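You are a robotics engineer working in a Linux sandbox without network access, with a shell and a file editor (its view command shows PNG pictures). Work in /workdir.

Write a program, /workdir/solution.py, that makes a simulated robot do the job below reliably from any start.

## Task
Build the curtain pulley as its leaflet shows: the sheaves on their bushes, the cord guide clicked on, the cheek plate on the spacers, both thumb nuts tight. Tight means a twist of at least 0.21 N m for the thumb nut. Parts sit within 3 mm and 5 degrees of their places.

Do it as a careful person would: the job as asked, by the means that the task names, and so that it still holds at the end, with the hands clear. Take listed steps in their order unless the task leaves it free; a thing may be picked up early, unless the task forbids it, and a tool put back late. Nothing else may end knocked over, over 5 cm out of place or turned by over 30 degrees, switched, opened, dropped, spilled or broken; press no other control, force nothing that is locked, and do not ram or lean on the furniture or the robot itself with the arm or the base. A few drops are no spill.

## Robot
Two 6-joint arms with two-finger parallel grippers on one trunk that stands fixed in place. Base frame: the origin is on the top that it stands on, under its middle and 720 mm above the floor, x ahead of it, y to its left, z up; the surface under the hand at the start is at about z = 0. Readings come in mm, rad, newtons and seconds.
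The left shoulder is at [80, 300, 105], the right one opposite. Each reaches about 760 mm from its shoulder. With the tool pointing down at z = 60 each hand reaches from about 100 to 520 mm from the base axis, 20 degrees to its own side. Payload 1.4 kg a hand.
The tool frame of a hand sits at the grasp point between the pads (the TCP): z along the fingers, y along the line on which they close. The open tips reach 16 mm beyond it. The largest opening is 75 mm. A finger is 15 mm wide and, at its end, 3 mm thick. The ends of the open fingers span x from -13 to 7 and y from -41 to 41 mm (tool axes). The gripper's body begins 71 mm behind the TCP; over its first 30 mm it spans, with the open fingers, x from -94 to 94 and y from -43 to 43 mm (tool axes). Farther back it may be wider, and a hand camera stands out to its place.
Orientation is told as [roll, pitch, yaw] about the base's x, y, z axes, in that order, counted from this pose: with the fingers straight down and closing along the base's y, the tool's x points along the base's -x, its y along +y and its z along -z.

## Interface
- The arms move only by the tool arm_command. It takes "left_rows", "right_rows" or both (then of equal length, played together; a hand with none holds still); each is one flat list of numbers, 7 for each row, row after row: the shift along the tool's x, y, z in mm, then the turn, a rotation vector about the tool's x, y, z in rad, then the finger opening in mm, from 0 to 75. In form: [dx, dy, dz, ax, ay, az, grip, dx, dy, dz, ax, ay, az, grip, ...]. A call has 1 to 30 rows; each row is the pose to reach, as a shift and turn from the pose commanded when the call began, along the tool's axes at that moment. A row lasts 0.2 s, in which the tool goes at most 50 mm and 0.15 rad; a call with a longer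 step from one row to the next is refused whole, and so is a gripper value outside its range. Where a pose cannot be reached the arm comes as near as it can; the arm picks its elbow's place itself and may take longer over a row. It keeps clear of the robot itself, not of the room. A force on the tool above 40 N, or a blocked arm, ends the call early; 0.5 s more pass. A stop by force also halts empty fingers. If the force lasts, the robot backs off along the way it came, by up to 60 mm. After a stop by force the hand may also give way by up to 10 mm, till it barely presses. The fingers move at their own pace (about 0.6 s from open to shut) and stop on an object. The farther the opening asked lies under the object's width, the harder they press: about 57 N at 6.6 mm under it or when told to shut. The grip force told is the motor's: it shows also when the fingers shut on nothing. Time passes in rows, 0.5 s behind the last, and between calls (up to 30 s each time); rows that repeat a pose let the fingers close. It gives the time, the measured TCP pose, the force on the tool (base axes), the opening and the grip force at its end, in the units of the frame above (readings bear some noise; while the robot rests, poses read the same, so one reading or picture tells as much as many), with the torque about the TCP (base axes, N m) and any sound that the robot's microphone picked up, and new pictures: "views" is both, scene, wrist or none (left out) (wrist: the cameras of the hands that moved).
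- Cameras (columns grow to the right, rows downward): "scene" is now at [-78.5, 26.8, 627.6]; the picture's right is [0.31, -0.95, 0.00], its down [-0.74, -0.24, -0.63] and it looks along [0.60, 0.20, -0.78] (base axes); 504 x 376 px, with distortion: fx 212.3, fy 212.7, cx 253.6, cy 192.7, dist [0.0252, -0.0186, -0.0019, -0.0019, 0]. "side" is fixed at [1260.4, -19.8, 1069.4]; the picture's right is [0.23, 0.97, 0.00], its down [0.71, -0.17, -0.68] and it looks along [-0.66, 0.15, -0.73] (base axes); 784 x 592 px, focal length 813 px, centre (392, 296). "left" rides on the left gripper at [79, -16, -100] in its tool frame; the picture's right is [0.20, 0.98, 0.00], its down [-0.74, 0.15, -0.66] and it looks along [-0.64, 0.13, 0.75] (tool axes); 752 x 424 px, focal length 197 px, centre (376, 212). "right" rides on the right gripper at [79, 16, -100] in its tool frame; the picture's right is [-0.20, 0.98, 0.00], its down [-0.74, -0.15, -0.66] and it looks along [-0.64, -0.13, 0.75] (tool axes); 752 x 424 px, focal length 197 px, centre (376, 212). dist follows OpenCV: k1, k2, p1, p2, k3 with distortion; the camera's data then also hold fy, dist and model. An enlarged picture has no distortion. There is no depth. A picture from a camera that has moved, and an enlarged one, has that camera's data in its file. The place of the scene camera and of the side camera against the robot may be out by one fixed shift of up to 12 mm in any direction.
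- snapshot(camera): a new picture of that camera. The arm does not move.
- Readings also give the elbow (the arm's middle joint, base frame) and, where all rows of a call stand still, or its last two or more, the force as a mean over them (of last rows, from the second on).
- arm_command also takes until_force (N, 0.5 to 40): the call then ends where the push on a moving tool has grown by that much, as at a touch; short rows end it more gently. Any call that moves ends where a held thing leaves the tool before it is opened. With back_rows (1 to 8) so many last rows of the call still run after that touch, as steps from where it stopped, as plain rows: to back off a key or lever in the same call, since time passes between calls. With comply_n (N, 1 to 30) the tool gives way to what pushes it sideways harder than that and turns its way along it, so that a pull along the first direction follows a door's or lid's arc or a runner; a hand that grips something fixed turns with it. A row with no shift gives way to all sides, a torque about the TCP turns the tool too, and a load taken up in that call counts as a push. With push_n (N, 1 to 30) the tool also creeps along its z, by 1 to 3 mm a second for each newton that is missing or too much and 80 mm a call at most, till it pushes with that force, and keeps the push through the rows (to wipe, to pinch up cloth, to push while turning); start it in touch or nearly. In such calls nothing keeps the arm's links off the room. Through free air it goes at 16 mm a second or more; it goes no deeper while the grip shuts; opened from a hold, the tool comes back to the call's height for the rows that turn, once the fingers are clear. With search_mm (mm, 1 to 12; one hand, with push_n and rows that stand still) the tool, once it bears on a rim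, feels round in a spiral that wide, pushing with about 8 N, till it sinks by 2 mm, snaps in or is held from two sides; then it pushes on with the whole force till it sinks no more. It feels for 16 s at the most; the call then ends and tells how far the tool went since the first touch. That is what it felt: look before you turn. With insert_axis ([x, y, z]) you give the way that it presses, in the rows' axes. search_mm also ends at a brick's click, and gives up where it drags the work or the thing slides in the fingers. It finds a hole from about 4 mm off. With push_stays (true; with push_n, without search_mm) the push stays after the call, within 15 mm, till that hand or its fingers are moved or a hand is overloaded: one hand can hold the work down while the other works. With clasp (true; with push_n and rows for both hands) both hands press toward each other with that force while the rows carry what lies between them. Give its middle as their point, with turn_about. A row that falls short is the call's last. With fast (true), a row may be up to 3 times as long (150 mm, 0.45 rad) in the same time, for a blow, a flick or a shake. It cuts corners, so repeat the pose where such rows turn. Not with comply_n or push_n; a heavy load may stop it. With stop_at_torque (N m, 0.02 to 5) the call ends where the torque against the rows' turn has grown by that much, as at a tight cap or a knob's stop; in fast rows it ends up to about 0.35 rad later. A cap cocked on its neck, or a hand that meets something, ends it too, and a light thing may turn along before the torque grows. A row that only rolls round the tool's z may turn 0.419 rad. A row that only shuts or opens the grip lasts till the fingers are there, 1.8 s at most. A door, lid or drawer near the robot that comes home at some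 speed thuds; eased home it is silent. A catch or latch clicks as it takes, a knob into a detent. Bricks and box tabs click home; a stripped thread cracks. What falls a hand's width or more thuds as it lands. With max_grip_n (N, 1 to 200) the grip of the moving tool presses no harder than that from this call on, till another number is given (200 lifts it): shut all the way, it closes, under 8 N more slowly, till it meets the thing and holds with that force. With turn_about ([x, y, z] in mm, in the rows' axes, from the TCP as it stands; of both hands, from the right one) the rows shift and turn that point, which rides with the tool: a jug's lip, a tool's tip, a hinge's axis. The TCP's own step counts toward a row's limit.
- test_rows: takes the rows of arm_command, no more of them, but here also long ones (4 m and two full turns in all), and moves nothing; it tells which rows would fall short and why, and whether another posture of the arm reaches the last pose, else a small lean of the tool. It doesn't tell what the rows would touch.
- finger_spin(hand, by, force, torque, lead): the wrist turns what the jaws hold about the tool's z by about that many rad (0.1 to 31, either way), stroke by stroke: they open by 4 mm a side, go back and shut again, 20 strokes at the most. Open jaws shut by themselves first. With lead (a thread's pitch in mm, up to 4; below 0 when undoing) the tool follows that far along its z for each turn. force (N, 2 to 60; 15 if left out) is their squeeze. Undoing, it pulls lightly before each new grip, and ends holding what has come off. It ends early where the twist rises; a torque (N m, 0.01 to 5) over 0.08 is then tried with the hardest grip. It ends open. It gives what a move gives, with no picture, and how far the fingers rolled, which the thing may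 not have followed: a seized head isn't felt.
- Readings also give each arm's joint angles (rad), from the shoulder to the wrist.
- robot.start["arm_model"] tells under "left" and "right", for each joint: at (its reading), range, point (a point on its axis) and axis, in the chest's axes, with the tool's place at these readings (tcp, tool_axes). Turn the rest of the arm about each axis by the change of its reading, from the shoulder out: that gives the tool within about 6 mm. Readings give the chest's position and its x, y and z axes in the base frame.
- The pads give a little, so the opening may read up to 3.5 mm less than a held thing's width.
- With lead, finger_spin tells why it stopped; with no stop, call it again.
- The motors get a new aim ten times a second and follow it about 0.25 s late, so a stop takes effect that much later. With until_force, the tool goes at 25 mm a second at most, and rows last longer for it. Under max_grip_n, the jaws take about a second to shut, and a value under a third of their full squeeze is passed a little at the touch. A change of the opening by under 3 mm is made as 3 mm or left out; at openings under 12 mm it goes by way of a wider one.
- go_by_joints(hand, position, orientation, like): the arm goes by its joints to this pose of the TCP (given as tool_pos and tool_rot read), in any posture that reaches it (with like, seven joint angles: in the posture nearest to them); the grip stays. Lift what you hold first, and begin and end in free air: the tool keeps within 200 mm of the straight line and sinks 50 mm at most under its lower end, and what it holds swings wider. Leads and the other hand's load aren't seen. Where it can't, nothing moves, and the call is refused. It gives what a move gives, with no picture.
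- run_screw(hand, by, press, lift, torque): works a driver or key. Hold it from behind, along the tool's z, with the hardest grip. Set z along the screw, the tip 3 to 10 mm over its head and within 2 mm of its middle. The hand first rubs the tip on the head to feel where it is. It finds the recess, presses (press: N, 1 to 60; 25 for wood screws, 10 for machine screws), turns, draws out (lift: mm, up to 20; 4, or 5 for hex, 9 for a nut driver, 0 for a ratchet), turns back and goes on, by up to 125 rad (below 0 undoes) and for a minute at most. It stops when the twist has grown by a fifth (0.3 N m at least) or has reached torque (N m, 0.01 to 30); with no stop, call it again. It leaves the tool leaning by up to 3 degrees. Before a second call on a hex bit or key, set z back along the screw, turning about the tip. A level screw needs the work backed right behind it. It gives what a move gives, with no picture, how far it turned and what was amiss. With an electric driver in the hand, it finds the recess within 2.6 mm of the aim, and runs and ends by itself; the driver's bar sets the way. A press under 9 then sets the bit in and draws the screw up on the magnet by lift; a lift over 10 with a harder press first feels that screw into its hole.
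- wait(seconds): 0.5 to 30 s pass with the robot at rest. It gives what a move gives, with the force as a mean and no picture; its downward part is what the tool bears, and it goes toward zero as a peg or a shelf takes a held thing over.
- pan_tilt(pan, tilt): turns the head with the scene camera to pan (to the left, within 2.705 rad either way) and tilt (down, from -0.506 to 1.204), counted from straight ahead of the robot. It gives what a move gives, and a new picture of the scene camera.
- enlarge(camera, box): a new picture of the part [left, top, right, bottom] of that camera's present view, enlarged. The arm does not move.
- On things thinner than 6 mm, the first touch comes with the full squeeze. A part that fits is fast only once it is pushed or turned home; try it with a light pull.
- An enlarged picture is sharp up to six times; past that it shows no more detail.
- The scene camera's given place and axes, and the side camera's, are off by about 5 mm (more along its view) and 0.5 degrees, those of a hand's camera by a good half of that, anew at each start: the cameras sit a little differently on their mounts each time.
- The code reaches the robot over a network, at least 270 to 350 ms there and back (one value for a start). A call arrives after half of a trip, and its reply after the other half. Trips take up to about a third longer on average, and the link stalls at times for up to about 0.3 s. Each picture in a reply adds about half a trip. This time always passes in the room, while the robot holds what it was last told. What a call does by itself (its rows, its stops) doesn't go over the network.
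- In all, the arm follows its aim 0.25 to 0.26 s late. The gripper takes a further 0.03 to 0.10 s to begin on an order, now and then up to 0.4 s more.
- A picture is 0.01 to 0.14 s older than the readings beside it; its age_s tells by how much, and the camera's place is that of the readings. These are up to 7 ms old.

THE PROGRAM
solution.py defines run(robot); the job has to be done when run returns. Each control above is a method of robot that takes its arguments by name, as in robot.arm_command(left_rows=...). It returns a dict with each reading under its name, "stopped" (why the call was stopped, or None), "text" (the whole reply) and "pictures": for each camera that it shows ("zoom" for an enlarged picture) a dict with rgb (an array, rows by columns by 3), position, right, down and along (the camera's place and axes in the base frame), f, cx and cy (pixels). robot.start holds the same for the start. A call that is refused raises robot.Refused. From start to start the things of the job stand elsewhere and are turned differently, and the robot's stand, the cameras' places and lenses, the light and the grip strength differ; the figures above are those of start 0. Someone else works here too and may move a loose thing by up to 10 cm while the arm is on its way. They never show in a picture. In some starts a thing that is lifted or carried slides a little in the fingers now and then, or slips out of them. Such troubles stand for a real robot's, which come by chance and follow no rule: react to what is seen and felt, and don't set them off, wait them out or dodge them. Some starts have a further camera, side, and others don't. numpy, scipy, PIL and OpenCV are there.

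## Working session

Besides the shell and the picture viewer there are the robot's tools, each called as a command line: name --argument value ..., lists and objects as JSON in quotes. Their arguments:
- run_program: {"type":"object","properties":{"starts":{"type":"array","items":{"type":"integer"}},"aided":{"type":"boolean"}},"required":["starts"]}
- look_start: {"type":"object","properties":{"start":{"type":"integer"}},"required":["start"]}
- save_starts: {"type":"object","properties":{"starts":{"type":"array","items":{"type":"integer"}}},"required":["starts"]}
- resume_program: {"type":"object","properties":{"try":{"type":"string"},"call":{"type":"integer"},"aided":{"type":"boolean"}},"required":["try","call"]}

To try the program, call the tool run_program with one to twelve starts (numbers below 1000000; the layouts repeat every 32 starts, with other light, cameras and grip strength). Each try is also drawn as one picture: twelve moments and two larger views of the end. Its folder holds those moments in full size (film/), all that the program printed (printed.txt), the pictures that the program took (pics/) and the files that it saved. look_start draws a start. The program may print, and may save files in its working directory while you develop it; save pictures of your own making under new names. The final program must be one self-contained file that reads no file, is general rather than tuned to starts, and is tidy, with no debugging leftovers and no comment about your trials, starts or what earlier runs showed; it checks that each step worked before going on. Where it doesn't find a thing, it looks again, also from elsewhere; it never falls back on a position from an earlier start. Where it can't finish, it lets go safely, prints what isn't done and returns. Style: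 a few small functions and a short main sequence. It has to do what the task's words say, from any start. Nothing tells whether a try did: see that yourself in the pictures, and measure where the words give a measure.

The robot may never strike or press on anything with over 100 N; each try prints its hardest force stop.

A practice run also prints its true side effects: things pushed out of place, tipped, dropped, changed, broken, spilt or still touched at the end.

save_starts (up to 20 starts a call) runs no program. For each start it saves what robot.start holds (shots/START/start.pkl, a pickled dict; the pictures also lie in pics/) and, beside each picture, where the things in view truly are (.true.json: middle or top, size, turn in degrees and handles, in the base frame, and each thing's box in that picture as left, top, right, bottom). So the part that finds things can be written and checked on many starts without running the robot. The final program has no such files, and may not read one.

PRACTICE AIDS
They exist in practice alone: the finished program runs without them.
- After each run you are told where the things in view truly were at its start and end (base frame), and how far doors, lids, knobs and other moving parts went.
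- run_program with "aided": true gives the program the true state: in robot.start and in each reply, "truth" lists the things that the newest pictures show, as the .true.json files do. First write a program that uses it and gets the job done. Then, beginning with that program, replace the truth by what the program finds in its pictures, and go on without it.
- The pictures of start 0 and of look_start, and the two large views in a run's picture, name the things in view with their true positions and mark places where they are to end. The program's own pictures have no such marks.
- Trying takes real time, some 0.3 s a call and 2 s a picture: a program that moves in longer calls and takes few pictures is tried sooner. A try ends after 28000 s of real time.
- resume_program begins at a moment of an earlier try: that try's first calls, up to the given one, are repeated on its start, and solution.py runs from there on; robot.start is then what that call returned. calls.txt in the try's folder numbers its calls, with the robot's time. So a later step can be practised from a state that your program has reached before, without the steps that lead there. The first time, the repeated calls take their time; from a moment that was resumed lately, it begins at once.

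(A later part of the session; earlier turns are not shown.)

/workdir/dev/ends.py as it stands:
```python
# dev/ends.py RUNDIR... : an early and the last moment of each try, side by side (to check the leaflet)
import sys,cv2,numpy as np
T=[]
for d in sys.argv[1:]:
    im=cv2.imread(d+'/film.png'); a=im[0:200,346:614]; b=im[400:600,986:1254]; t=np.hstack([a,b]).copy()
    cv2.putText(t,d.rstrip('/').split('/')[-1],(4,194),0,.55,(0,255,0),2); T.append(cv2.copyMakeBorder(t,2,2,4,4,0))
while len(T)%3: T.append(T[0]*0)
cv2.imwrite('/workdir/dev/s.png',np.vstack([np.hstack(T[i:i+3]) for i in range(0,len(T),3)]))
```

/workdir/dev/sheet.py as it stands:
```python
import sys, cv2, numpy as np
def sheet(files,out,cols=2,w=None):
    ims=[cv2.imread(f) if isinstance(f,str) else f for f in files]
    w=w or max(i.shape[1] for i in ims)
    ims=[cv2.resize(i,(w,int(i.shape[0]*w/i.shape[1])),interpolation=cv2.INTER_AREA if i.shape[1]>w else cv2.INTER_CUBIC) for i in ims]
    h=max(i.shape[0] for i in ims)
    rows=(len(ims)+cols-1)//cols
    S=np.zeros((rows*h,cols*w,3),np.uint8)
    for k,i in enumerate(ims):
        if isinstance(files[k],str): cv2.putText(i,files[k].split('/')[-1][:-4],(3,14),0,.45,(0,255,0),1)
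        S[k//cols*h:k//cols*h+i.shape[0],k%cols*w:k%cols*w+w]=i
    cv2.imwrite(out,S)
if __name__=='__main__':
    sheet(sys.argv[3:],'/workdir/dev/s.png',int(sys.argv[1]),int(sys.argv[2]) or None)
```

run_program --starts '[297,329,361,291,323,355,223,117,109,114,121,103]'

```text
start 297: the program ran to its end; ended at 1914 s after 1022 calls; force stops 0; side effects: none; picture: runs/070_start297/film.png
truly, at the start (base frame, mm): bronze bush middle [293.0, -10.0, 12.0], turned -24.0 degrees; red sheave wheel middle [95.0, 62.0, 9.0], turned 63.0 degrees; spacer sleeve middle [438.0, 406.0, 12.0], turned -173.0 degrees; bronze bush middle [203.0, 278.0, 12.0], turned 45.0 degrees; white sheave wheel middle [306.0, 368.0, 9.0], turned -144.0 degrees; spacer sleeve middle [744.0, 159.0, 12.0], turned -18.0 degrees; cheek plate middle [612.0, 303.0, 19.0], turned -113.0 degrees; thumb nut middle [470.0, 81.0, 9.0], turned -149.0 degrees; thumb nut middle [111.0, 180.0, 9.0], turned 122.0 degrees; cord guide middle [246.0, 195.0, 9.0], turned -147.0 degrees; pulley frame middle [374.0, 149.0, 29.0], turned -135.0 degrees; batten rest middle [612.0, 303.0, 8.0], turned -113.0 degrees; curtain pulley leaflet middle [597.0, -42.0, 133.0], turned -134.0 degrees; pinspot leaflet middle [832.0, -309.0, 133.0], turned 45.0 degrees
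truly, at the end (base frame, mm): bronze bush middle [404.0, 178.0, 20.0], turned 9.0 degrees; red sheave wheel middle [404.0, 178.0, 20.0], turned -27.0 degrees; spacer sleeve middle [440.0, 214.0, 20.0], turned -157.0 degrees; bronze bush middle [346.0, 120.0, 20.0], turned 47.0 degrees; white sheave wheel middle [345.0, 119.0, 20.0], turned -144.0 degrees; spacer sleeve middle [310.0, 83.0, 20.0], turned -135.0 degrees; cheek plate middle [375.0, 149.0, 35.0], turned 45.0 degrees; thumb nut middle [439.0, 214.0, 47.0], turned -155.0 degrees; thumb nut middle [309.0, 84.0, 47.0], turned 26.0 degrees; cord guide middle [337.0, 186.0, 19.0], turned -135.0 degrees
The pulley is built.

start 329: the program ran to its end; ended at 2162 s after 1186 calls; force stops 0; side effects: none; picture: runs/070_start329/film.png
truly, at the start (base frame, mm): bronze bush middle [293.0, -10.0, 12.0], turned -24.0 degrees; red sheave wheel middle [95.0, 62.0, 9.0], turned 63.0 degrees; spacer sleeve middle [438.0, 406.0, 12.0], turned -173.0 degrees; bronze bush middle [203.0, 278.0, 12.0], turned 45.0 degrees; white sheave wheel middle [306.0, 368.0, 9.0], turned -144.0 degrees; cheek plate middle [612.0, 303.0, 19.0], turned -113.0 degrees; thumb nut middle [470.0, 81.0, 9.0], turned -149.0 degrees; thumb nut middle [111.0, 180.0, 9.0], turned 122.0 degrees; cord guide middle [246.0, 195.0, 9.0], turned -147.0 degrees; pulley frame middle [374.0, 149.0, 29.0], turned -135.0 degrees; batten rest middle [612.0, 303.0, 8.0], turned -113.0 degrees; curtain pulley leaflet middle [597.0, -42.0, 133.0], turned -134.0 degrees; pinspot leaflet middle [832.0, -309.0, 133.0], turned 45.0 degrees
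truly, at the end (base frame, mm): bronze bush middle [403.0, 178.0, 20.0], turned 5.0 degrees; red sheave wheel middle [403.0, 177.0, 21.0], turned 170.0 degrees; spacer sleeve middle [439.0, 214.0, 20.0], turned -160.0 degrees; bronze bush middle [345.0, 120.0, 20.0], turned 60.0 degrees; white sheave wheel middle [345.0, 119.0, 20.0], turned -130.0 degrees; spacer sleeve middle [309.0, 84.0, 20.0], turned -86.0 degrees; cheek plate middle [374.0, 150.0, 35.0], turned -135.0 degrees; thumb nut middle [439.0, 214.0, 47.0], turned -104.0 degrees; thumb nut middle [309.0, 84.0, 47.0], turned 166.0 degrees; cord guide middle [337.0, 187.0, 19.0], turned -135.0 degrees
Trouble: the red sheave did not go on.
The pulley is built.

start 361: the program ran to its end; ended at 1243 s after 577 calls; force stops 0; side effects: none; picture: runs/070_start361/film.png
truly, at the start (base frame, mm): bronze bush middle [293.0, -10.0, 12.0], turned -24.0 degrees; red sheave wheel middle [95.0, 62.0, 9.0], turned 63.0 degrees; spacer sleeve middle [438.0, 406.0, 12.0], turned -173.0 degrees; bronze bush middle [203.0, 278.0, 12.0], turned 45.0 degrees; white sheave wheel middle [306.0, 368.0, 9.0], turned -144.0 degrees; spacer sleeve middle [744.0, 159.0, 12.0], turned -18.0 degrees; cheek plate middle [612.0, 303.0, 19.0], turned -113.0 degrees; thumb nut middle [470.0, 81.0, 9.0], turned -149.0 degrees; thumb nut middle [111.0, 180.0, 9.0], turned 122.0 degrees; cord guide middle [246.0, 195.0, 9.0], turned -147.0 degrees; pulley frame middle [374.0, 149.0, 29.0], turned -135.0 degrees; batten rest middle [612.0, 303.0, 8.0], turned -113.0 degrees; curtain pulley leaflet middle [597.0, -42.0, 133.0], turned -134.0 degrees; pinspot leaflet middle [832.0, -309.0, 133.0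], turned 45.0 degrees
truly, at the end (base frame, mm): bronze bush middle [404.0, 177.0, 20.0], turned 5.0 degrees; red sheave wheel middle [404.0, 176.0, 21.0], turned 171.0 degrees; spacer sleeve middle [440.0, 214.0, 20.0], turned -159.0 degrees; bronze bush middle [346.0, 120.0, 20.0], turned 42.0 degrees; white sheave wheel middle [347.0, 119.0, 20.0], turned -175.0 degrees; spacer sleeve middle [744.0, 159.0, 12.0], turned -18.0 degrees; cheek plate middle [612.0, 303.0, 19.0], turned -113.0 degrees; thumb nut middle [470.0, 81.0, 9.0], turned -149.0 degrees; thumb nut middle [111.0, 180.0, 9.0], turned 122.0 degrees; cord guide middle [246.0, 195.0, 9.0], turned -147.0 degrees
Trouble: no spacer is to be found.
Trouble: no hand can bring the spacer to its seat.
Trouble: no hand can bring the spacer to its seat.
Trouble: no hand can bring the spacer to its seat.
Trouble: no hand can bring the spacer to its seat.
Trouble: no hand can bring the spacer to its seat.
Trouble: no hand can bring the spacer to its seat.
Stopped: the spacer could not be fitted. Not done: spacer, cord guide, cheek plate, thumb nut, thumb nut.

start 291: the program ran to its end; ended at 2293 s after 1201 calls; force stops 0; side effects: cp cheek is still touched; picture: runs/070_start291/film.png
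truly, at the start (base frame, mm): bronze bush middle [616.0, 40.0, 12.0], turned -144.0 degrees; red sheave wheel middle [304.0, -21.0, 9.0], turned -173.0 degrees; spacer sleeve middle [351.0, 62.0, 12.0], turned 28.0 degrees; bronze bush middle [281.0, 81.0, 12.0], turned -118.0 degrees; white sheave wheel middle [410.0, 95.0, 9.0], turned 88.0 degrees; spacer sleeve middle [749.0, -262.0, 12.0], turned 76.0 degrees; cheek plate middle [721.0, -57.0, 19.0], turned -175.0 degrees; thumb nut middle [488.0, -198.0, 9.0], turned 17.0 degrees; thumb nut middle [233.0, -76.0, 9.0], turned 89.0 degrees; cord guide middle [182.0, -142.0, 9.0], turned 171.0 degrees; curtain pulley leaflet middle [455.0, -349.0, 133.0], turned -176.0 degrees; pulley frame middle [470.0, -59.0, 29.0], turned -180.0 degrees; batten rest middle [721.0, -57.0, 8.0], turned -175.0 degrees
truly, at the end (base frame, mm): bronze bush middle [429.0, -60.0, 20.0], turned 173.0 degrees; red sheave wheel middle [512.0, -60.0, 20.0], turned 170.0 degrees; spacer sleeve middle [562.0, -60.0, 20.0], turned -1.0 degrees; bronze bush middle [512.0, -60.0, 20.0], turned -154.0 degrees; white sheave wheel middle [429.0, -60.0, 21.0], turned 75.0 degrees; spacer sleeve middle [379.0, -60.0, 20.0], turned 91.0 degrees; cheek plate middle [-75.0, -720.0, 329.0], turned 71.0 degrees; thumb nut middle [488.0, -198.0, 9.0], turned 17.0 degrees; thumb nut middle [233.0, -76.0, 9.0], turned 89.0 degrees; cord guide middle [470.0, -7.0, 19.0], turned 180.0 degrees
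Trouble: the right arm was stopped: stopped in row 5 (right hand): the held thing left the tool; the commanded pose is now the measured one.
Trouble: the right arm was stopped: stopped in row 9 (right hand): the held thing left the tool; the commanded pose is now the measured one.
Trouble: the left arm was stopped: stopped in row 3 (left hand): the held thing left the tool; the commanded pose is now the measured one.
Trouble: the left arm was stopped: stopped in row 1 (left hand): the held thing left the tool; the commanded pose is now the measured one.
Trouble: the cheek plate is not where it was.
Trouble: the cheek plate is out of this hand's reach.
Trouble: the cheek plate does not get down to the top.
Trouble: there is no room to put the cheek plate down.
Trouble: there is no room to put the cheek plate down.
Trouble: there is no room to put the cheek plate down.
Trouble: there is no room to put the cheek plate down.
Stopped: the cheek plate could not be fitted. Not done: cheek plate, thumb nut, thumb nut.

start 323: the program ran to its end; ended at 1989 s after 898 calls; force stops 0; side effects: none; picture: runs/070_start323/film.png
truly, at the start (base frame, mm): bronze bush middle [616.0, 40.0, 12.0], turned -144.0 degrees; red sheave wheel middle [304.0, -21.0, 9.0], turned -173.0 degrees; spacer sleeve middle [351.0, 62.0, 12.0], turned 28.0 degrees; bronze bush middle [281.0, 81.0, 12.0], turned -118.0 degrees; white sheave wheel middle [410.0, 95.0, 9.0], turned 88.0 degrees; spacer sleeve middle [749.0, -262.0, 12.0], turned 76.0 degrees; cheek plate middle [721.0, -57.0, 19.0], turned -175.0 degrees; thumb nut middle [488.0, -198.0, 9.0], turned 17.0 degrees; thumb nut middle [233.0, -76.0, 9.0], turned 89.0 degrees; cord guide middle [182.0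, -142.0, 9.0], turned 171.0 degrees; curtain pulley leaflet middle [455.0, -349.0, 133.0], turned -176.0 degrees; pinspot leaflet middle [470.0, -706.0, 133.0], turned 0.0 degrees; pulley frame middle [470.0, -59.0, 29.0], turned -180.0 degrees
truly, at the end (base frame, mm): bronze bush middle [429.0, -60.0, 20.0], turned 169.0 degrees; red sheave wheel middle [512.0, -60.0, 21.0], turned 171.0 degrees; spacer sleeve middle [563.0, -60.0, 20.0], turned -1.0 degrees; bronze bush middle [512.0, -60.0, 20.0], turned -152.0 degrees; white sheave wheel middle [429.0, -60.0, 21.0], turned 71.0 degrees; spacer sleeve middle [378.0, -60.0, 20.0], turned 90.0 degrees; cheek plate middle [721.0, -57.0, 19.0], turned -175.0 degrees; thumb nut middle [488.0, -198.0, 9.0], turned 17.0 degrees; thumb nut middle [233.0, -76.0, 9.0], turned 89.0 degrees; cord guide middle [470.0, -7.0, 19.0], turned 180.0 degrees
Trouble: the spacer is not where it was.
Trouble: the cheek plate is not where it was.
Trouble: the cheek plate is out of this hand's reach.
Trouble: the cheek plate is not where it was.
Trouble: no cheek plate is to be found.
Trouble: the cheek plate is not where it was.
Trouble: the cheek plate is not where it was.
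Trouble: no hand can bring the cheek plate to its seat.
Stopped: the cheek plate could not be fitted. Not done: cheek plate, thumb nut, thumb nut.

start 355: the program ran to its end; ended at 1760 s after 823 calls; force stops 0; side effects: none; picture: runs/070_start355/film.png
truly, at the start (base frame, mm): bronze bush middle [616.0, 40.0, 12.0], turned -144.0 degrees; red sheave wheel middle [304.0, -21.0, 9.0], turned -173.0 degrees; spacer sleeve middle [351.0, 62.0, 12.0], turned 28.0 degrees; bronze bush middle [281.0, 81.0, 12.0], turned -118.0 degrees; white sheave wheel middle [410.0, 95.0, 9.0], turned 88.0 degrees; spacer sleeve middle [749.0, -262.0, 12.0], turned 76.0 degrees; cheek plate middle [721.0, -57.0, 19.0], turned -175.0 degrees; thumb nut middle [488.0, -198.0, 9.0], turned 17.0 degrees; thumb nut middle [233.0, -76.0, 9.0], turned 89.0 degrees; cord guide middle [182.0, -142.0, 9.0], turned 171.0 degrees; curtain pulley leaflet middle [455.0, -349.0, 133.0], turned -176.0 degrees; pinspot leaflet middle [470.0, -706.0, 133.0], turned 0.0 degrees; pulley frame middle [470.0, -59.0, 29.0], turned -180.0 degrees
truly, at the end (base frame, mm): bronze bush middle [430.0, -60.0, 20.0], turned 171.0 degrees; red sheave wheel middle [511.0, -60.0, 20.0], turned 170.0 degrees; spacer sleeve middle [562.0, -60.0, 20.0], turned -17.0 degrees; bronze bush middle [511.0, -60.0, 20.0], turned -148.0 degrees; white sheave wheel middle [430.0, -60.0, 20.0], turned 74.0 degrees; spacer sleeve middle [379.0, -60.0, 20.0], turned 89.0 degrees; cheek plate middle [717.0, -37.0, 19.0], turned -174.0 degrees; thumb nut middle [488.0, -198.0, 9.0], turned 17.0 degrees; thumb nut middle [233.0, -76.0, 9.0], turned 89.0 degrees; cord guide middle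 [470.0, -7.0, 19.0], turned 180.0 degrees
Trouble: the cheek plate is out of this hand's reach.
Trouble: the cheek plate is not where it was.
Trouble: the cheek plate is not where it was.
Trouble: no cheek plate is to be found.
Trouble: the cheek plate is out of this hand's reach.
Trouble: the cheek plate is not in the hand.
Trouble: no hand can bring the cheek plate to its seat.
Stopped: the cheek plate could not be fitted. Not done: cheek plate, thumb nut, thumb nut.

start 223: the program ran to its end; ended at 2377 s after 1235 calls; force stops 0; side effects: none; picture: runs/070_start223/film.png
truly, at the start (base frame, mm): bronze bush middle [135.0, -42.0, 12.0], turned 19.0 degrees; red sheave wheel middle [78.0, 49.0, 9.0], turned 139.0 degrees; spacer sleeve middle [446.0, 250.0, 12.0], turned -29.0 degrees; bronze bush middle [42.0, -117.0, 12.0], turned -3.0 degrees; white sheave wheel middle [232.0, 217.0, 9.0], turned -142.0 degrees; spacer sleeve middle [305.0, 310.0, 12.0], turned -161.0 degrees; cheek plate middle [585.0, 226.0, 19.0], turned -145.0 degrees; thumb nut middle [679.0, 149.0, 9.0], turned -154.0 degrees; thumb nut middle [262.0, -98.0, 9.0], turned 100.0 degrees; cord guide middle [173.0, -156.0, 9.0], turned -137.0 degrees; batten rest middle [585.0, 226.0, 8.0], turned -145.0 degrees; pulley frame middle [303.0, 78.0, 29.0], turned -135.0 degrees; curtain pulley leaflet middle [522.0, -68.0, 133.0], turned -137.0 degrees; pinspot leaflet middle [761.0, -379.0, 133.0], turned 45.0 degrees
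truly, at the end (base frame, mm): bronze bush middle [333.0, 107.0, 20.0], turned 55.0 degrees; red sheave wheel middle [333.0, 108.0, 20.0], turned -125.0 degrees; spacer sleeve middle [240.0, 13.0, 20.0], turned -103.0 degrees; bronze bush middle [275.0, 49.0, 20.0], turned 162.0 degrees; white sheave wheel middle [275.0, 49.0, 20.0], turned -125.0 degrees; spacer sleeve middle [369.0, 143.0, 20.0], turned -117.0 degrees; cheek plate middle [304.0, 78.0, 35.0], turned -135.0 degrees; thumb nut middle [239.0, 13.0, 47.0], turned 165.0 degrees; thumb nut middle [369.0, 143.0, 47.0], turned 121.0 degrees; cord guide middle [266.0, 115.0, 19.0], turned 45.0 degrees
Trouble: the cord guide is not where it was.
Trouble: the left arm was stopped: stopped in row 3 (left hand): the held thing left the tool; the commanded pose is now the measured one.
Trouble: the thumb nut did not go on.
The pulley is built.

start 117: the program ran to its end; ended at 1457 s after 772 calls; force stops 0; side effects: none; picture: runs/070_start117/film.png
truly, at the start (base frame, mm): bronze bush middle [104.0, 124.0, 12.0], turned 166.0 degrees; red sheave wheel middle [151.0, -142.0, 9.0], turned -134.0 degrees; spacer sleeve middle [252.0, 406.0, 12.0], turned -37.0 degrees; bronze bush middle [246.0, 191.0, 12.0], turned 71.0 degrees; white sheave wheel middle [463.0, 64.0, 9.0], turned 119.0 degrees; spacer sleeve middle [287.0, 310.0, 12.0], turned 176.0 degrees; cheek plate middle [499.0, 242.0, 19.0], turned -120.0 degrees; thumb nut middle [364.0, 233.0, 9.0], turned -114.0 degrees; thumb nut middle [25.0, -89.0, 9.0], turned -159.0 degrees; cord guide middle [185.0, -264.0, 9.0], turned 75.0 degrees; batten rest middle [499.0, 242.0, 8.0], turned -120.0 degrees; pulley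 frame middle [303.0, 78.0, 29.0], turned -135.0 degrees; curtain pulley leaflet middle [526.0, -133.0, 133.0], turned -135.0 degrees; pinspot leaflet middle [761.0, -379.0, 133.0], turned 45.0 degrees
truly, at the end (base frame, mm): bronze bush middle [275.0, 49.0, 20.0], turned -178.0 degrees; red sheave wheel middle [334.0, 107.0, 20.0], turned -56.0 degrees; spacer sleeve middle [239.0, 13.0, 20.0], turned -172.0 degrees; bronze bush middle [333.0, 107.0, 20.0], turned 70.0 degrees; white sheave wheel middle [275.0, 49.0, 21.0], turned 133.0 degrees; spacer sleeve middle [369.0, 143.0, 20.0], turned -174.0 degrees; cheek plate middle [304.0, 77.0, 35.0], turned -135.0 degrees; thumb nut middle [369.0, 143.0, 47.0], turned -148.0 degrees; thumb nut middle [239.0, 13.0, 47.0], turned -150.0 degrees; cord guide middle [266.0, 115.0, 19.0], turned -135.0 degrees
Trouble: the right arm was stopped: stopped in row 5 (right hand): the held thing left the tool; the commanded pose is now the measured one.
The pulley is built.

start 109: the program ran to its end; ended at 1696 s after 921 calls; force stops 0; side effects: none; picture: runs/070_start109/film.png
truly, at the start (base frame, mm): bronze bush middle [220.0, -1.0, 12.0], turned -74.0 degrees; red sheave wheel middle [40.0, 134.0, 9.0], turned -144.0 degrees; spacer sleeve middle [408.0, 110.0, 12.0], turned -150.0 degrees; bronze bush middle [98.0, -23.0, 12.0], turned -177.0 degrees; white sheave wheel middle [490.0, 475.0, 9.0], turned 83.0 degrees; spacer sleeve middle [368.0, 308.0, 12.0], turned 154.0 degrees; cheek plate middle [523.0, 333.0, 19.0], turned -123.0 degrees; thumb nut middle [284.0, 497.0, 9.0], turned 140.0 degrees; thumb nut middle [174.0, -99.0, 9.0], turned 38.0 degrees; cord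 guide middle [149.0, 239.0, 9.0], turned -99.0 degrees; batten rest middle [523.0, 333.0, 8.0], turned -123.0 degrees; pulley frame middle [303.0, 149.0, 29.0], turned -135.0 degrees; curtain pulley leaflet middle [456.0, -74.0, 133.0], turned -134.0 degrees; pinspot leaflet middle [761.0, -309.0, 133.0], turned 45.0 degrees
truly, at the end (base frame, mm): bronze bush middle [332.0, 178.0, 20.0], turned -43.0 degrees; red sheave wheel middle [332.0, 178.0, 20.0], turned 80.0 degrees; spacer sleeve middle [369.0, 214.0, 20.0], turned -106.0 degrees; bronze bush middle [275.0, 120.0, 20.0], turned 108.0 degrees; white sheave wheel middle [276.0, 120.0, 21.0], turned 31.0 degrees; spacer sleeve middle [238.0, 84.0, 20.0], turned 49.0 degrees; cheek plate middle [304.0, 149.0, 35.0], turned -135.0 degrees; thumb nut middle [369.0, 214.0, 47.0], turned 61.0 degrees; thumb nut middle [239.0, 84.0, 47.0], turned 37.0 degrees; cord guide middle [266.0, 186.0, 19.0], turned 45.0 degrees
Trouble: the hand does not come to rest at the red sheave.
The pulley is built.

start 114: the program ran to its end; ended at 2058 s after 1060 calls; force stops 0; side effects: none; picture: runs/070_start114/film.png
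truly, at the start (base frame, mm): bronze bush middle [440.0, -273.0, 12.0], turned 133.0 degrees; red sheave wheel middle [181.0, -176.0, 9.0], turned 53.0 degrees; spacer sleeve middle [351.0, 320.0, 12.0], turned -78.0 degrees; bronze bush middle [324.0, -290.0, 12.0], turned -38.0 degrees; white sheave wheel middle [296.0, 150.0, 9.0], turned -167.0 degrees; spacer sleeve middle [126.0, 166.0, 12.0], turned 45.0 degrees; cheek plate middle [393.0, 173.0, 19.0], turned -97.0 degrees; thumb nut middle [190.0, 246.0, 9.0], turned 27.0 degrees; thumb nut middle [244.0, -420.0, 9.0], turned 32.0 degrees; cord guide middle [186.0, -273.0, 9.0], turned 149.0 degrees; batten rest middle [393.0, 173.0, 8.0], turned -97.0 degrees; pulley frame middle [309.0, -80.0, 29.0], turned -90.0 degrees; curtain pulley leaflet middle [563.0, -5.0, 133.0], turned -87.0 degrees
truly, at the end (base frame, mm): bronze bush middle [310.0, -121.0, 20.0], turned -163.0 degrees; red sheave wheel middle [309.0, -40.0, 20.0], turned 82.0 degrees; spacer sleeve middle [310.0, 11.0, 20.0], turned -150.0 degrees; bronze bush middle [310.0, -39.0, 20.0], turned -7.0 degrees; white sheave wheel middle [310.0, -122.0, 20.0], turned 167.0 degrees; spacer sleeve middle [310.0, -172.0, 20.0], turned 0.0 degrees; cheek plate middle [310.0, -81.0, 35.0], turned -90.0 degrees; thumb nut middle [310.0, -172.0, 47.0], turned -4.0 degrees; thumb nut middle [310.0, 12.0, 47.0], turned 100.0 degrees; cord guide middle [257.0, -80.0, 19.0], turned -90.0 degrees
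Trouble: the thumb nut did not go on.
The pulley is built.

start 121: the program ran to its end; ended at 2216 s after 1058 calls; force stops 0; side effects: none; picture: runs/070_start121/film.png
truly, at the start (base frame, mm): bronze bush middle [193.0, -398.0, 12.0], turned -88.0 degrees; red sheave wheel middle [350.0, -354.0, 9.0], turned -103.0 degrees; spacer sleeve middle [169.0, 229.0, 12.0], turned 100.0 degrees; bronze bush middle [483.0, -225.0, 12.0], turned 147.0 degrees; white sheave wheel middle [200.0, 76.0, 9.0], turned 89.0 degrees; spacer sleeve middle [366.0, -295.0, 12.0], turned 177.0 degrees; cheek plate middle [370.0, 105.0, 19.0], turned -60.0 degrees; thumb nut middle [196.0, -3.0, 9.0], turned -82.0 degrees; thumb nut middle [214.0, -487.0, 9.0], turned -19.0 degrees; cord guide middle [480.0, -452.0, 9.0], turned 142.0 degrees; pulley frame middle [359.0, -130.0, 29.0], turned -90.0 degrees; batten rest middle [370.0, 105.0, 8.0], turned -60.0 degrees; curtain pulley leaflet middle [643.0, -100.0, 133.0], turned -89.0 degrees
truly, at the end (base frame, mm): bronze bush middle [360.0, -89.0, 20.0], turned 17.0 degrees; red sheave wheel middle [359.0, -90.0, 20.0], turned 1.0 degrees; spacer sleeve middle [360.0, -222.0, 20.0], turned 115.0 degrees; bronze bush middle [360.0, -171.0, 20.0], turned 105.0 degrees; white sheave wheel middle [359.0, -171.0, 20.0], turned 45.0 degrees; spacer sleeve middle [360.0, -39.0, 20.0], turned -107.0 degrees; cheek plate middle [358.0, -131.0, 49.0], turned 91.0 degrees; thumb nut middle [196.0, -3.0, 9.0], turned -82.0 degrees; thumb nut middle [214.0, -487.0, 9.0], turned -19.0 degrees; cord guide middle [307.0, -130.0, 19.0], turned -90.0 degrees
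Trouble: the cheek plate is not seen on its pins.
Trouble: no cheek plate is to be found.
Trouble: no cheek plate is to be found.
Trouble: no cheek plate is to be found.
Trouble: no cheek plate is to be found.
Trouble: no cheek plate is to be found.
Trouble: no cheek plate is to be found.
Stopped: the cheek plate could not be fitted. Not done: cheek plate, thumb nut, thumb nut.

start 103: the program ran to its end; ended at 1649 s after 866 calls; force stops 0; side effects: none; picture: runs/070_start103/film.png
truly, at the start (base frame, mm): bronze bush middle [240.0, 45.0, 12.0], turned -153.0 degrees; red sheave wheel middle [323.0, -307.0, 9.0], turned -112.0 degrees; spacer sleeve middle [169.0, 106.0, 12.0], turned -179.0 degrees; bronze bush middle [381.0, -217.0, 12.0], turned 6.0 degrees; white sheave wheel middle [344.0, 150.0, 9.0], turned -179.0 degrees; spacer sleeve middle [303.0, 375.0, 12.0], turned 157.0 degrees; cheek plate middle [460.0, 217.0, 19.0], turned -90.0 degrees; thumb nut middle [335.0, 301.0, 9.0], turned -163.0 degrees; thumb nut middle [441.0, -343.0, 9.0], turned -12.0 degrees; cord guide middle [156.0, -25.0, 9.0], turned 26.0 degrees; batten rest middle [460.0, 217.0, 8.0], turned -90.0 degrees; pulley frame middle [359.0, -30.0, 29.0], turned -90.0 degrees; curtain pulley leaflet middle [632.0, -57.0, 133.0], turned -99.0 degrees
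truly, at the end (base frame, mm): bronze bush middle [360.0, -71.0, 20.0], turned 179.0 degrees; red sheave wheel middle [360.0, 11.0, 21.0], turned -66.0 degrees; spacer sleeve middle [360.0, 62.0, 20.0], turned 168.0 degrees; bronze bush middle [360.0, 11.0, 20.0], turned 36.0 degrees; white sheave wheel middle [360.0, -71.0, 20.0], turned 149.0 degrees; spacer sleeve middle [360.0, -122.0, 20.0], turned 59.0 degrees; cheek plate middle [359.0, -31.0, 35.0], turned -90.0 degrees; thumb nut middle [360.0, -122.0, 47.0], turned 115.0 degrees; thumb nut middle [360.0, 62.0, 47.0], turned 25.0 degrees; cord guide middle [307.0, -30.0, 19.0], turned -89.0 degrees
The pulley is built.
```

```bash
cd /workdir; for s in 291 323 355 121; do dev/ts.sh runs/070_start$s | sed -E 's/.*\|([0-9]+pla)/\1/; s/!!Trouble: the (right|left) arm was stopped[^<]*//g' | cut -c1-1100; echo; done; dev/ts.sh runs/070_start361 | sed -E 's/.*\|([0-9]+spa)/\1/' | cut -c1-700; python3 dev/ends.py runs/070_*
```

```text
962pla r39t44 ?che376:0.54 MISS['cheek plate'] !!Trouble: the cheek plate is not where it was. <survey> r47t44 !!Trouble: the cheek plate is out of this hand's reach. <survey> r52t44 ?che384:0.55 r8t35 ?che386:0.67 r15t35 r31t44 <set_down> ?che389:0.62 ?che390:0.58 !!Trouble: the cheek plate does not get down to the top. {right hand out of reach, appro} <survey> MISS['cheek plate'] <put_aside> !!Trouble: there is no room to put the cheek plate down. <survey> MISS['cheek plate'] <put_aside> !!Trouble: there is no room to put the cheek plate down. <survey> MISS['cheek plate'] <put_aside> !!Trouble: there is no room to put the cheek plate down. <survey> MISS['cheek plate'] <put_aside> !!Trouble: there is no room to put the cheek plate down. !!Stopped: the cheek plate could not be fitted.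 Not done: cheek plate, thumb nut, thumb nut. <put_aside> END1201

572pla r35t44 ?che243:0.56 MISS['cheek plate'] !!Trouble: the cheek plate is not where it was. <survey> r39t44 r44t54 r47t44 !!Trouble: the cheek plate is out of this hand's reach. <survey> r42t44 ?che253:0.49 MISS['cheek plate'] !!Trouble: the cheek plate is not where it was. <survey> MISS['cheek plate'] <come_over> ?che257:0.41 SNONE MISS['cheek plate'] MISS['cheek plate'] MISS['cheek plate'] MISS['cheek plate'] MISS['cheek plate'] MISS['cheek plate'] MISS['cheek plate'] MISS['cheek plate'] MISS['cheek plate'] MISS['cheek plate'] !!Trouble: no cheek plate is to be found. <survey> r48t44 ?che270:0.49 MISS['cheek plate'] !!Trouble: the cheek plate is not where it was. <survey> r52t44 ?che274:0.57 MISS['cheek plate'] !!Trouble: the cheek plate is not where it was. <survey> MISS['cheek plate'] <come_over> ?che278:0.43 SNONE MISS['cheek plate'] MISS['cheek plate'] MISS['cheek plate'] !!Trouble: no hand can bring the cheek plate to its seat. !!Stopped: the cheek plate could not be fitted. Not done: cheek plate, thumb nut, thumb nut. END898

522pla r44t44 !!Trouble: the cheek plate is out of this hand's reach. <survey> r50t44 ?che218:0.56 MISS['cheek plate'] !!Trouble: the cheek plate is not where it was. <survey> r58t44 ?che222:0.54 MISS['cheek plate'] !!Trouble: the cheek plate is not where it was. <survey> MISS['cheek plate'] <come_over> ?che226:0.47 SNONE MISS['cheek plate'] MISS['cheek plate'] MISS['cheek plate'] MISS['cheek plate'] MISS['cheek plate'] MISS['cheek plate'] MISS['cheek plate'] MISS['cheek plate'] MISS['cheek plate'] MISS['cheek plate'] !!Trouble: no cheek plate is to be found. <survey> r65t44 !!Trouble: the cheek plate is out of this hand's reach. <survey> r41t54 !!Trouble: the cheek plate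 is not in the hand. <survey> !!Trouble: no hand can bring the cheek plate to its seat. !!Stopped: the cheek plate could not be fitted. Not done: cheek plate, thumb nut, thumb nut. END823

406pla r4t10 40 36 30 29 26 26 22 W 15 S18.2 <come_over> ?fra218:0.64 ?che221:0.58 SNONE !!Trouble: the cheek plate is not seen on its pins. <survey> MISS['cheek plate'] <come_over> ?fra223:0.59 ?fra224:0.62 ?fra225:0.62 ?che226:0.56 SNONE MISS['cheek plate'] MISS['cheek plate'] MISS['cheek plate'] MISS['cheek plate'] MISS['cheek plate'] MISS['cheek plate'] MISS['cheek plate'] MISS['cheek plate'] MISS['cheek plate'] MISS['cheek plate'] !!Trouble: no cheek plate is to be found. <survey> MISS['cheek plate'] <come_over> ?fra238:0.64 ?fra239:0.61 ?fra240:0.60 ?che241:0.56 SNONE MISS['cheek plate'] <survey> MISS['cheek plate'] !!Trouble: no cheek plate is to be found. <survey> MISS['cheek plate'] <come_over> ?fra246:0.61 ?fra247:0.62 ?fra248:0.62 ?che249:0.56 SNONE MISS['cheek plate'] MISS['cheek plate'] MISS['cheek plate'] MISS['cheek plate'] MISS['cheek plate'] MISS['cheek plate'] MISS['cheek plate'] MISS['cheek plate'] MISS['cheek plate'] MISS['cheek plate'] !!Trouble: no cheek plate is to be found. <survey> MISS['cheek plate'] <come_over> ?fra261:0.60 ?fra262:0.62 ?fra263:0.62 ?che264

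387spa !!Trouble: no spacer is to be found. <survey> MISS['spacer'] <come_over> ?spa164:0.36 SNONE MISS['spacer'] MISS['spacer'] MISS['spacer'] MISS['spacer'] <survey> MISS['spacer'] !!Trouble: no hand can bring the spacer to its seat. <survey> MISS['spacer'] !!Trouble: no hand can bring the spacer to its seat. <survey> MISS['spacer'] !!Trouble: no hand can bring the spacer to its seat. <survey> MISS['spacer'] !!Trouble: no hand can bring the spacer to its seat. <survey> MISS['spacer'] !!Trouble: no hand can bring the spacer to its seat. <survey> MISS['spacer'] !!Trouble: no hand can bring the spacer to its seat. !!Stopped: the spacer could not be fitted. Not done: spacer, cord guide, cheek 
```

View /workdir/dev/s.png

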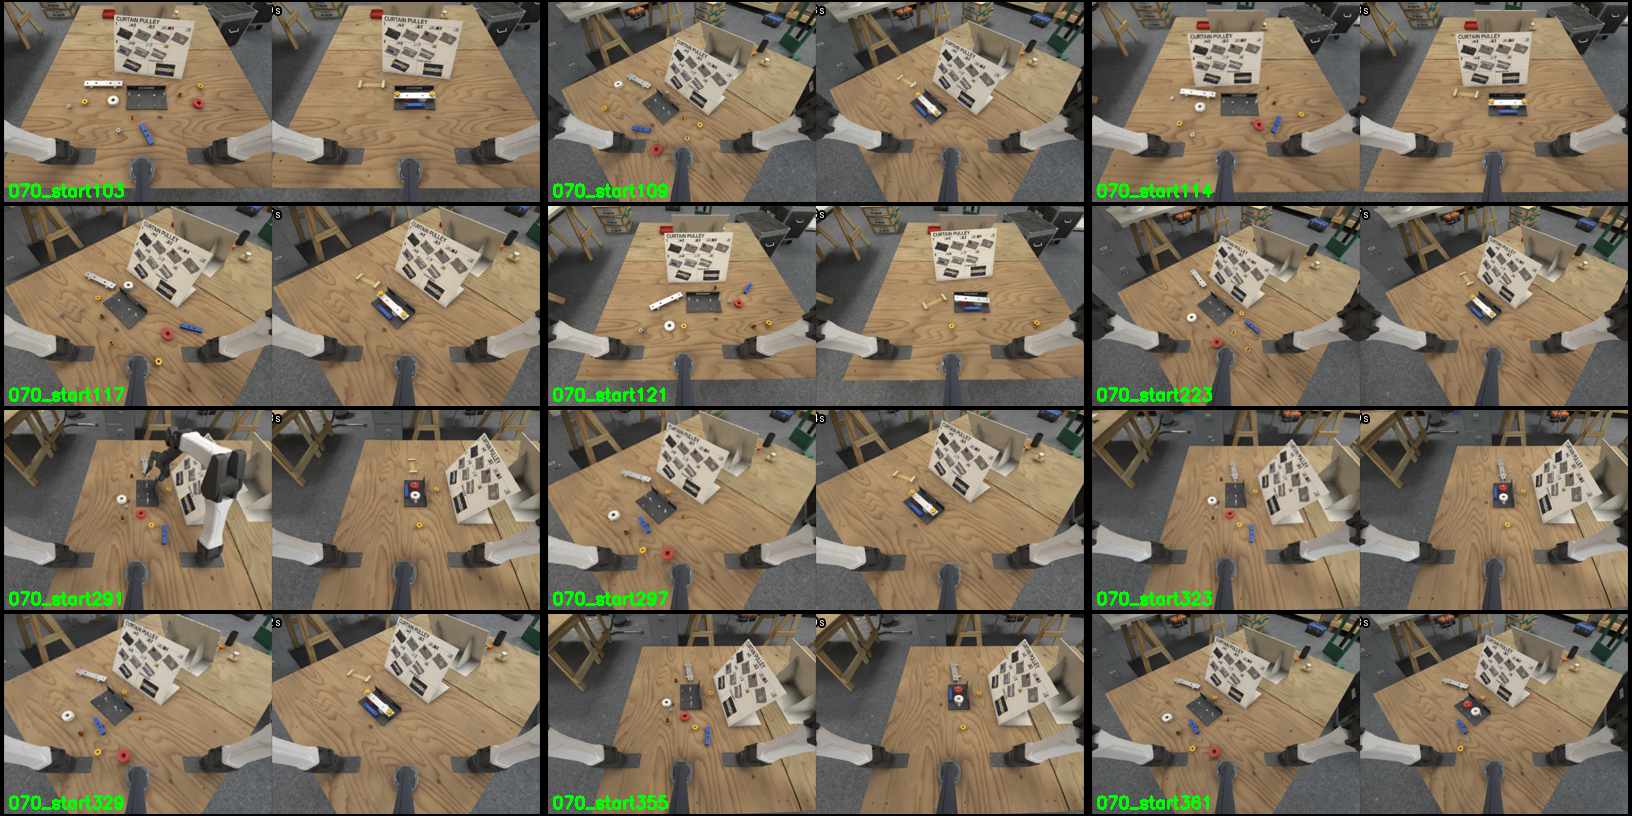

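```bash
cd /workdir; awk '/CHECKPOINT 572/,0' runs/070_start323/trace.txt | grep -v "cpu\|explore" | sed -E "s/\('(nut)'[^)]*\),? ?//g" | cut -c1-150 | head -34; awk '/CHECKPOINT 522/,0' runs/070_start355/trace.txt | cut -c1-150 | head -8;  python3 dev/sheet.py 2 752 runs/070_start323/f24[23]* runs/070_start323/f24[67]*
```

```text
1156.7 CHECKPOINT 572 cheek plate
1156.7 plan r 35 t44
1156.7 pick  
1166.5    fit cheek plate [242] 0.95 [ 0.11  0.   -0.01  0.04 -0.03 -0.  ]
1168.7    move [669.2 -61.7  51.2] off [-0.3  1.3  2.3] [ 0.3 -1.   0.2] F [-3.7 -0.9  0.4] gap 55.9
1168.7    fit cheek plate [243] 0.56 [-3.52  0.09  0.41 -0.    0.09 -0.01]
1168.7 found [] frame [462.25 -57.99] leaflet [ 446.05 -378.19] 179.6 MISSING ['cheek plate']
1168.7 !! Trouble: the cheek plate is not where it was.
1175.8    move [645.7 -72.4  85.4] off [-2.9 -1.5 -5.3] [-0.5  1.4 -0.3] F [5.2 3.  1.3] gap 66.0
1194.9 survey 
1209.0 found [('pla', 0, 710, -55, 19)] frame [462.98 -57.84] leaflet [ 445.65 -377.95] 179.6 MISSING []
1209.0 plan r 39 t44
1209.0 pick  
1243.1    fit cheek plate [246] 0.95 [ 0.06  0.    0.02  0.07 -0.03 -0.  ]
1245.4    move [667.6 -59.9  50.2] off [-1.5 -2.5 -2.7] [ 0.1 -0.5 -0.1] F [2.9 1.5 0.5] gap 55.9
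1245.4    fit cheek plate [247] 0.70 [-2.51 -0.2   0.62  0.04 -0.53 -0.14]
1245.4 plan r 44 t54
1245.4 pick  
1254.6    fit cheek plate [248] 0.92 [ 0.06 -0.    0.01 -0.04 -0.03 -0.  ]
1254.6 plan r 47 t44
1254.6 pick  
1262.4    fit cheek plate [249] 0.95 [-0.69 -0.    0.03  0.16 -0.13 -0.01]
1267.9    move [668.  -58.7  52.4] off [-1.5 -1.3 -1.1] [0.1 0.  0.1] F [1.4 0.5 0.3] gap 55.9
1267.9    fit cheek plate [250] 0.75 [ 5.59  0.02 -0.19 -0.    0.17  0.02]
1267.9 !! Trouble: the cheek plate is out of this hand's reach.
1272.0    move [644.1 -70.9  83.9] off [-2.1 -0.9 -4.4] [-0.5  1.3 -0.1] F [6.  2.6 0.9] gap 66.0
1290.6 survey 
1305.2 found [('pla', 0, 710, -55, 19)] frame [462.77 -57.93] leaflet [ 445.61 -377.92] 179.6 MISSING []
1305.2 plan r 42 t44
1305.2 pick  
1339.7    fit cheek plate [252] 0.93 [ 0.12  0.    0.    0.12 -0.04 -0.  ]
1341.8    move [667.7 -61.6  50. ] off [0.3 1.1 3.1] [ 0.3 -0.9  0. ] F [-5.1 -1.6  0.5] gap 55.9
1341.8    fit cheek plate [253] 0.49 [-1.62  0.03  0.13  0.01  0.09 -0.02]
1341.8 found [] frame [462.77 -57.93] leaflet [ 445.61 -377.92] 179.6 MISSING ['cheek plate']
1039.6 CHECKPOINT 522 cheek plate
1039.6 plan r 44 t44
1039.6 pick  
1048.6    fit cheek plate [214] 0.96 [ 0.12  0.01 -0.02  0.12 -0.04 -0.  ]
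1058.3    move [678.9 -54.4  49.3] off [ -6.7  -1.3 -15.1] [-0.6  1.5 -0. ] F [ 3.4  1.4 -0.5] gap 56.0
1058.3    fit cheek plate [215] 0.95 [ 1.35  0.   -0.01  0.09  0.04  0.03]
1058.3 !! Trouble: the cheek plate is out of this hand's reach.
1062.3    move [653.5 -66.9  82.4] off [ -4.8  -2.9 -12.2] [-0.7  2.1 -0.1] F [6.8 2.3 1.2] gap 66.0
```

View /workdir/dev/s.png

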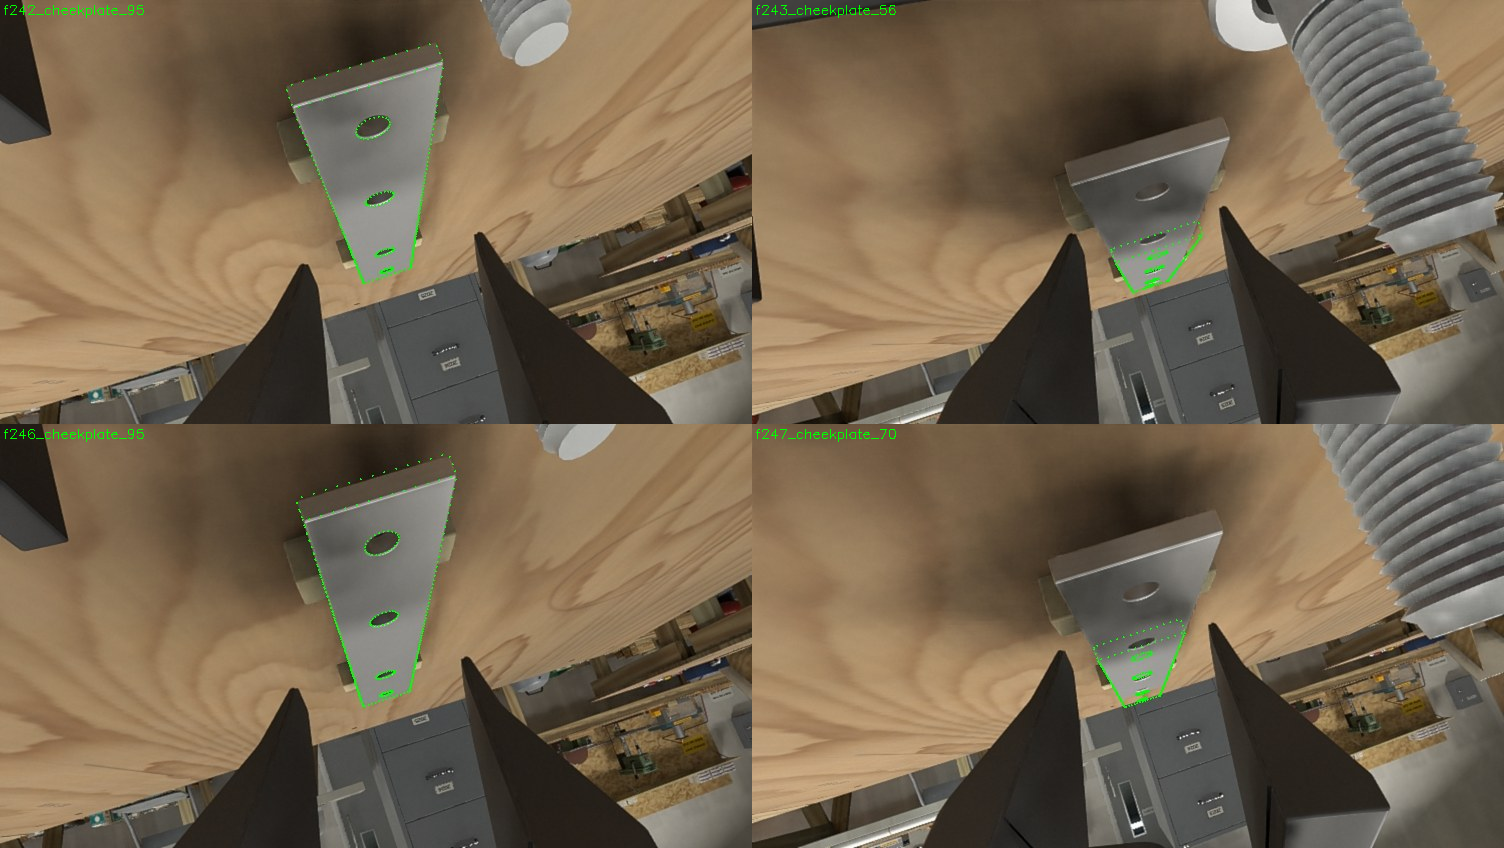

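```bash
cd /workdir; for r in 052_start67 054_start99 054_start131 066_start163 066_start195; do echo -n "$r "; dev/ts.sh runs/$r | sed -E 's/.*\|([0-9]+pla)/\1/; s/\|[0-9]+nut.*//; s/MISS\[[^]]*\] ?//g' | cut -c1-520; done; awk '/CHECKPOINT 962/,0' runs/070_start291/trace.txt | grep -v "cpu\|explore" | sed -E "s/\('(nut)'[^)]*\),? ?//g" | cut -c1-150 | sed -n '17,60p';  python3 dev/sheet.py 3 600 runs/070_start291/f38[45679]* runs/070_start291/f390*
```

```text
052_start67 483pla r20t44 <set_down> ?che224:0.33 ?che225:0.61 {right hand out of reach, appro} r2t10 ?che226:0.32 r3t10 38 29 26 14 W 11 0 S-0.1 
054_start99 492pla r19t44 <set_down> ?che218:0.30 ?che219:0.44 r2t10 ?che220:0.32 !!Trouble: the cheek plate is not where it was. <survey> r3t20 42 34 30 28 26 17 W 0 S-0.1 
054_start131 547pla r20t44 <set_down> ?che242:0.39 ?che243:0.50 r2t20 ?che244:0.32 r2t20 ?che246:0.63 ?che247:0.52 ?che248:0.52 !!Trouble: the cheek plate is not seen in the hand. <survey> <put_aside> <set_down> ?che250:0.57 ?che251:0.57 r5t10 ?che252:0.64 ?che253:0.61 ?che254:0.60 44 ?che256:0.58 ?che257:0.59 33 ?che259:0.59 ?che260:0.59 29 ?che262:0.61 ?che263:0.61 25 ?che265:0.60 ?che266:0.60 24 {right hand out of reach, appro} ?che268:0.61 ?che269:0.61 23 W {right hand out of reach, appro} ?che271:0.65 ?che272:0.64 23 ?che2
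066_start163 517pla r39t44 ?che226:0.60 !!Trouble: the cheek plate is not where it was. <survey> r49t44 {right hand out of reach, appro} ?che229:0.00 !!Trouble: the cheek plate is not where it was. <survey> <come_over> ?che233:0.37 SNONE !!Trouble: no cheek plate is to be found. <survey> <come_over> ?che246:0.36 SNONE r41t50 <set_down> ?che259:0.40 ?che260:0.60 r2t10 41 37 30 31 17 W 14 0 S0.1 
066_start195 570pla r39t44 ?che262:0.52 !!Trouble: the cheek plate is not where it was. <survey> r47t44 !!Trouble: the cheek plate is out of this hand's reach. <survey> r54t44 ?che269:0.50 !!Trouble: the cheek plate is not where it was. <survey> <come_over> ?che273:0.38 SNONE !!Trouble: no cheek plate is to be found. <survey> <come_over> ?che286:0.44 SNONE !!Trouble: no cheek plate is to be found. <survey> <come_over> ?che299:0.41 SNONE r33t50 <set_down> ?che304:0.50 ?che305:0.60 r2t10 39 38 29 17 W 13 0 S-0.5 
1989.7    move [673.3 -50.5  60. ] off [-1.9 -0.8 -4.1] [-0.1  0.   0. ] F [ 3.8  1.1 -0.1] gap 55.4
1989.7    fit cheek plate [381] 0.95 [ 5.8   0.04 -0.47 -0.03  0.34  0.03]
1989.7 !! Trouble: the cheek plate is out of this hand's reach.
1994.0    move [649.1 -61.3  95.2] off [-3.2  0.7 -8. ] [-0.6  1.7 -0.1] F [5.7 2.3 1. ] gap 65.5
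2021.7 survey 
2041.8 found [('pla', 0, 717, -48, 19), ] frame [468.76 -51.4 ] leaflet [ 457.76 -372.33] -180.0 MISSING []
2041.8 plan r 52 t44
2041.8 pick  
2078.7    fit cheek plate [383] 0.96 [ 0.06  0.    0.   -0.01 -0.03 -0.  ]
2081.1    move [673.7 -54.7  50.6] off [-0.1 -0.8  4.1] [ 0.5 -1.1 -0.1] F [-5.9 -1.9  0. ] gap 55.4
2081.1    fit cheek plate [384] 0.55 [-0.93  0.03  0.18  0.12  0.12 -0.01]
2081.1 found [('pla', 0, 592, -57, 19)] frame [468.76 -51.4 ] leaflet [ 457.76 -372.33] -180.0 MISSING []
2081.1 plan r 8 t35
2081.1 pick  
2091.7    fit cheek plate [386] 0.67 [ 1.   -0.01 -0.3  -0.03 -0.05 -0.02]
2091.7 plan r 15 t35
2091.7 pick  
2096.3    fit cheek plate [387] 0.97 [-0.18  0.    0.08 -0.09 -0.01 -0.  ]
2096.3 plan r 31 t44
2096.3 pick  
2102.6    fit cheek plate [388] 0.96 [ 0.1   0.   -0.01  0.05 -0.02 -0.  ]
2104.8    move [619.5 -66.4  51. ] off [-1.5  0.3 -1.2] [-0.2  0.3 -0.1] F [-2.9 -1.4  0.8] gap 55.4
2106.0    move [628.3 -62.2  37. ] off [ 0.9 -0.9  1.2] [-0.  -0.1 -0. ] F [-6.1 -0.9 -0.6] gap 55.4
2109.4    move [633.4 -59.8  29. ] off [ 0.4 -0.4 -0.3] [ 0.2 -0.2 -0.3] F [-0.6 -0.3  1. ] gap 55.4
2110.9    grip 37.8 56.9
2113.8    move [611.5 -70.2  64. ] off [-3.3  0.3 -0.8] [-0.1  0.3  0. ] F [ 0.6  0.9 -2.4] gap 37.8
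2113.8 set_down  right  
2121.8    fit cheek plate [389] 0.62 [-10.77   1.03   1.84  -0.51   0.33   1.12]
2121.8    fit cheek plate [390] 0.58 [-3.96  0.3  -0.05 -0.03 -0.01  0.03]
2128.3    move [156.5 111.7  10.7] off [2.  3.6 5.3] [ 1.1  0.1 -0.1] F [-1.  -4.6  4.6] gap 37.8
2133.7    move [157.9 116.9   2.7] off [ 0.8  8.2 11.2] [ 2.6 -0.3 -0. ] F [-1.6 -7.7 18.4] gap 37.8
2133.7 !! Trouble: the cheek plate does not get down to the top.
2135.0    grip 37.8 57.1
2136.5    move [152.7 101.3  48.9] off [ -0.4  -7.7 -32.7] [-5.3  0.9 -0.4] F [0.8 3.5 2.4] gap 37.8
2152.4    TEXT right hand out of reach, approached as far as the arm can: row 5 (row 5: the arm can't take that pose from this posture; short by 12.0 
2152.4 survey 
2171.8 found [] frame [468.86 -51.53] leaflet [ 457.75 -372.35] -180.0 MISSING ['cheek plate']
2171.8 put_aside  right
2171.8 !! Trouble: there is no room to put the cheek plate down.
2186.2    grip 37.1 52.5
2191.7 survey 
2211.2 found [] frame [468.92 -51.52] leaflet [ 457.73 -372.34] -180.0 MISSING ['cheek plate']
2211.2 put_aside  right
2211.2 !! Trouble: there is no room to put the cheek plate down.
```

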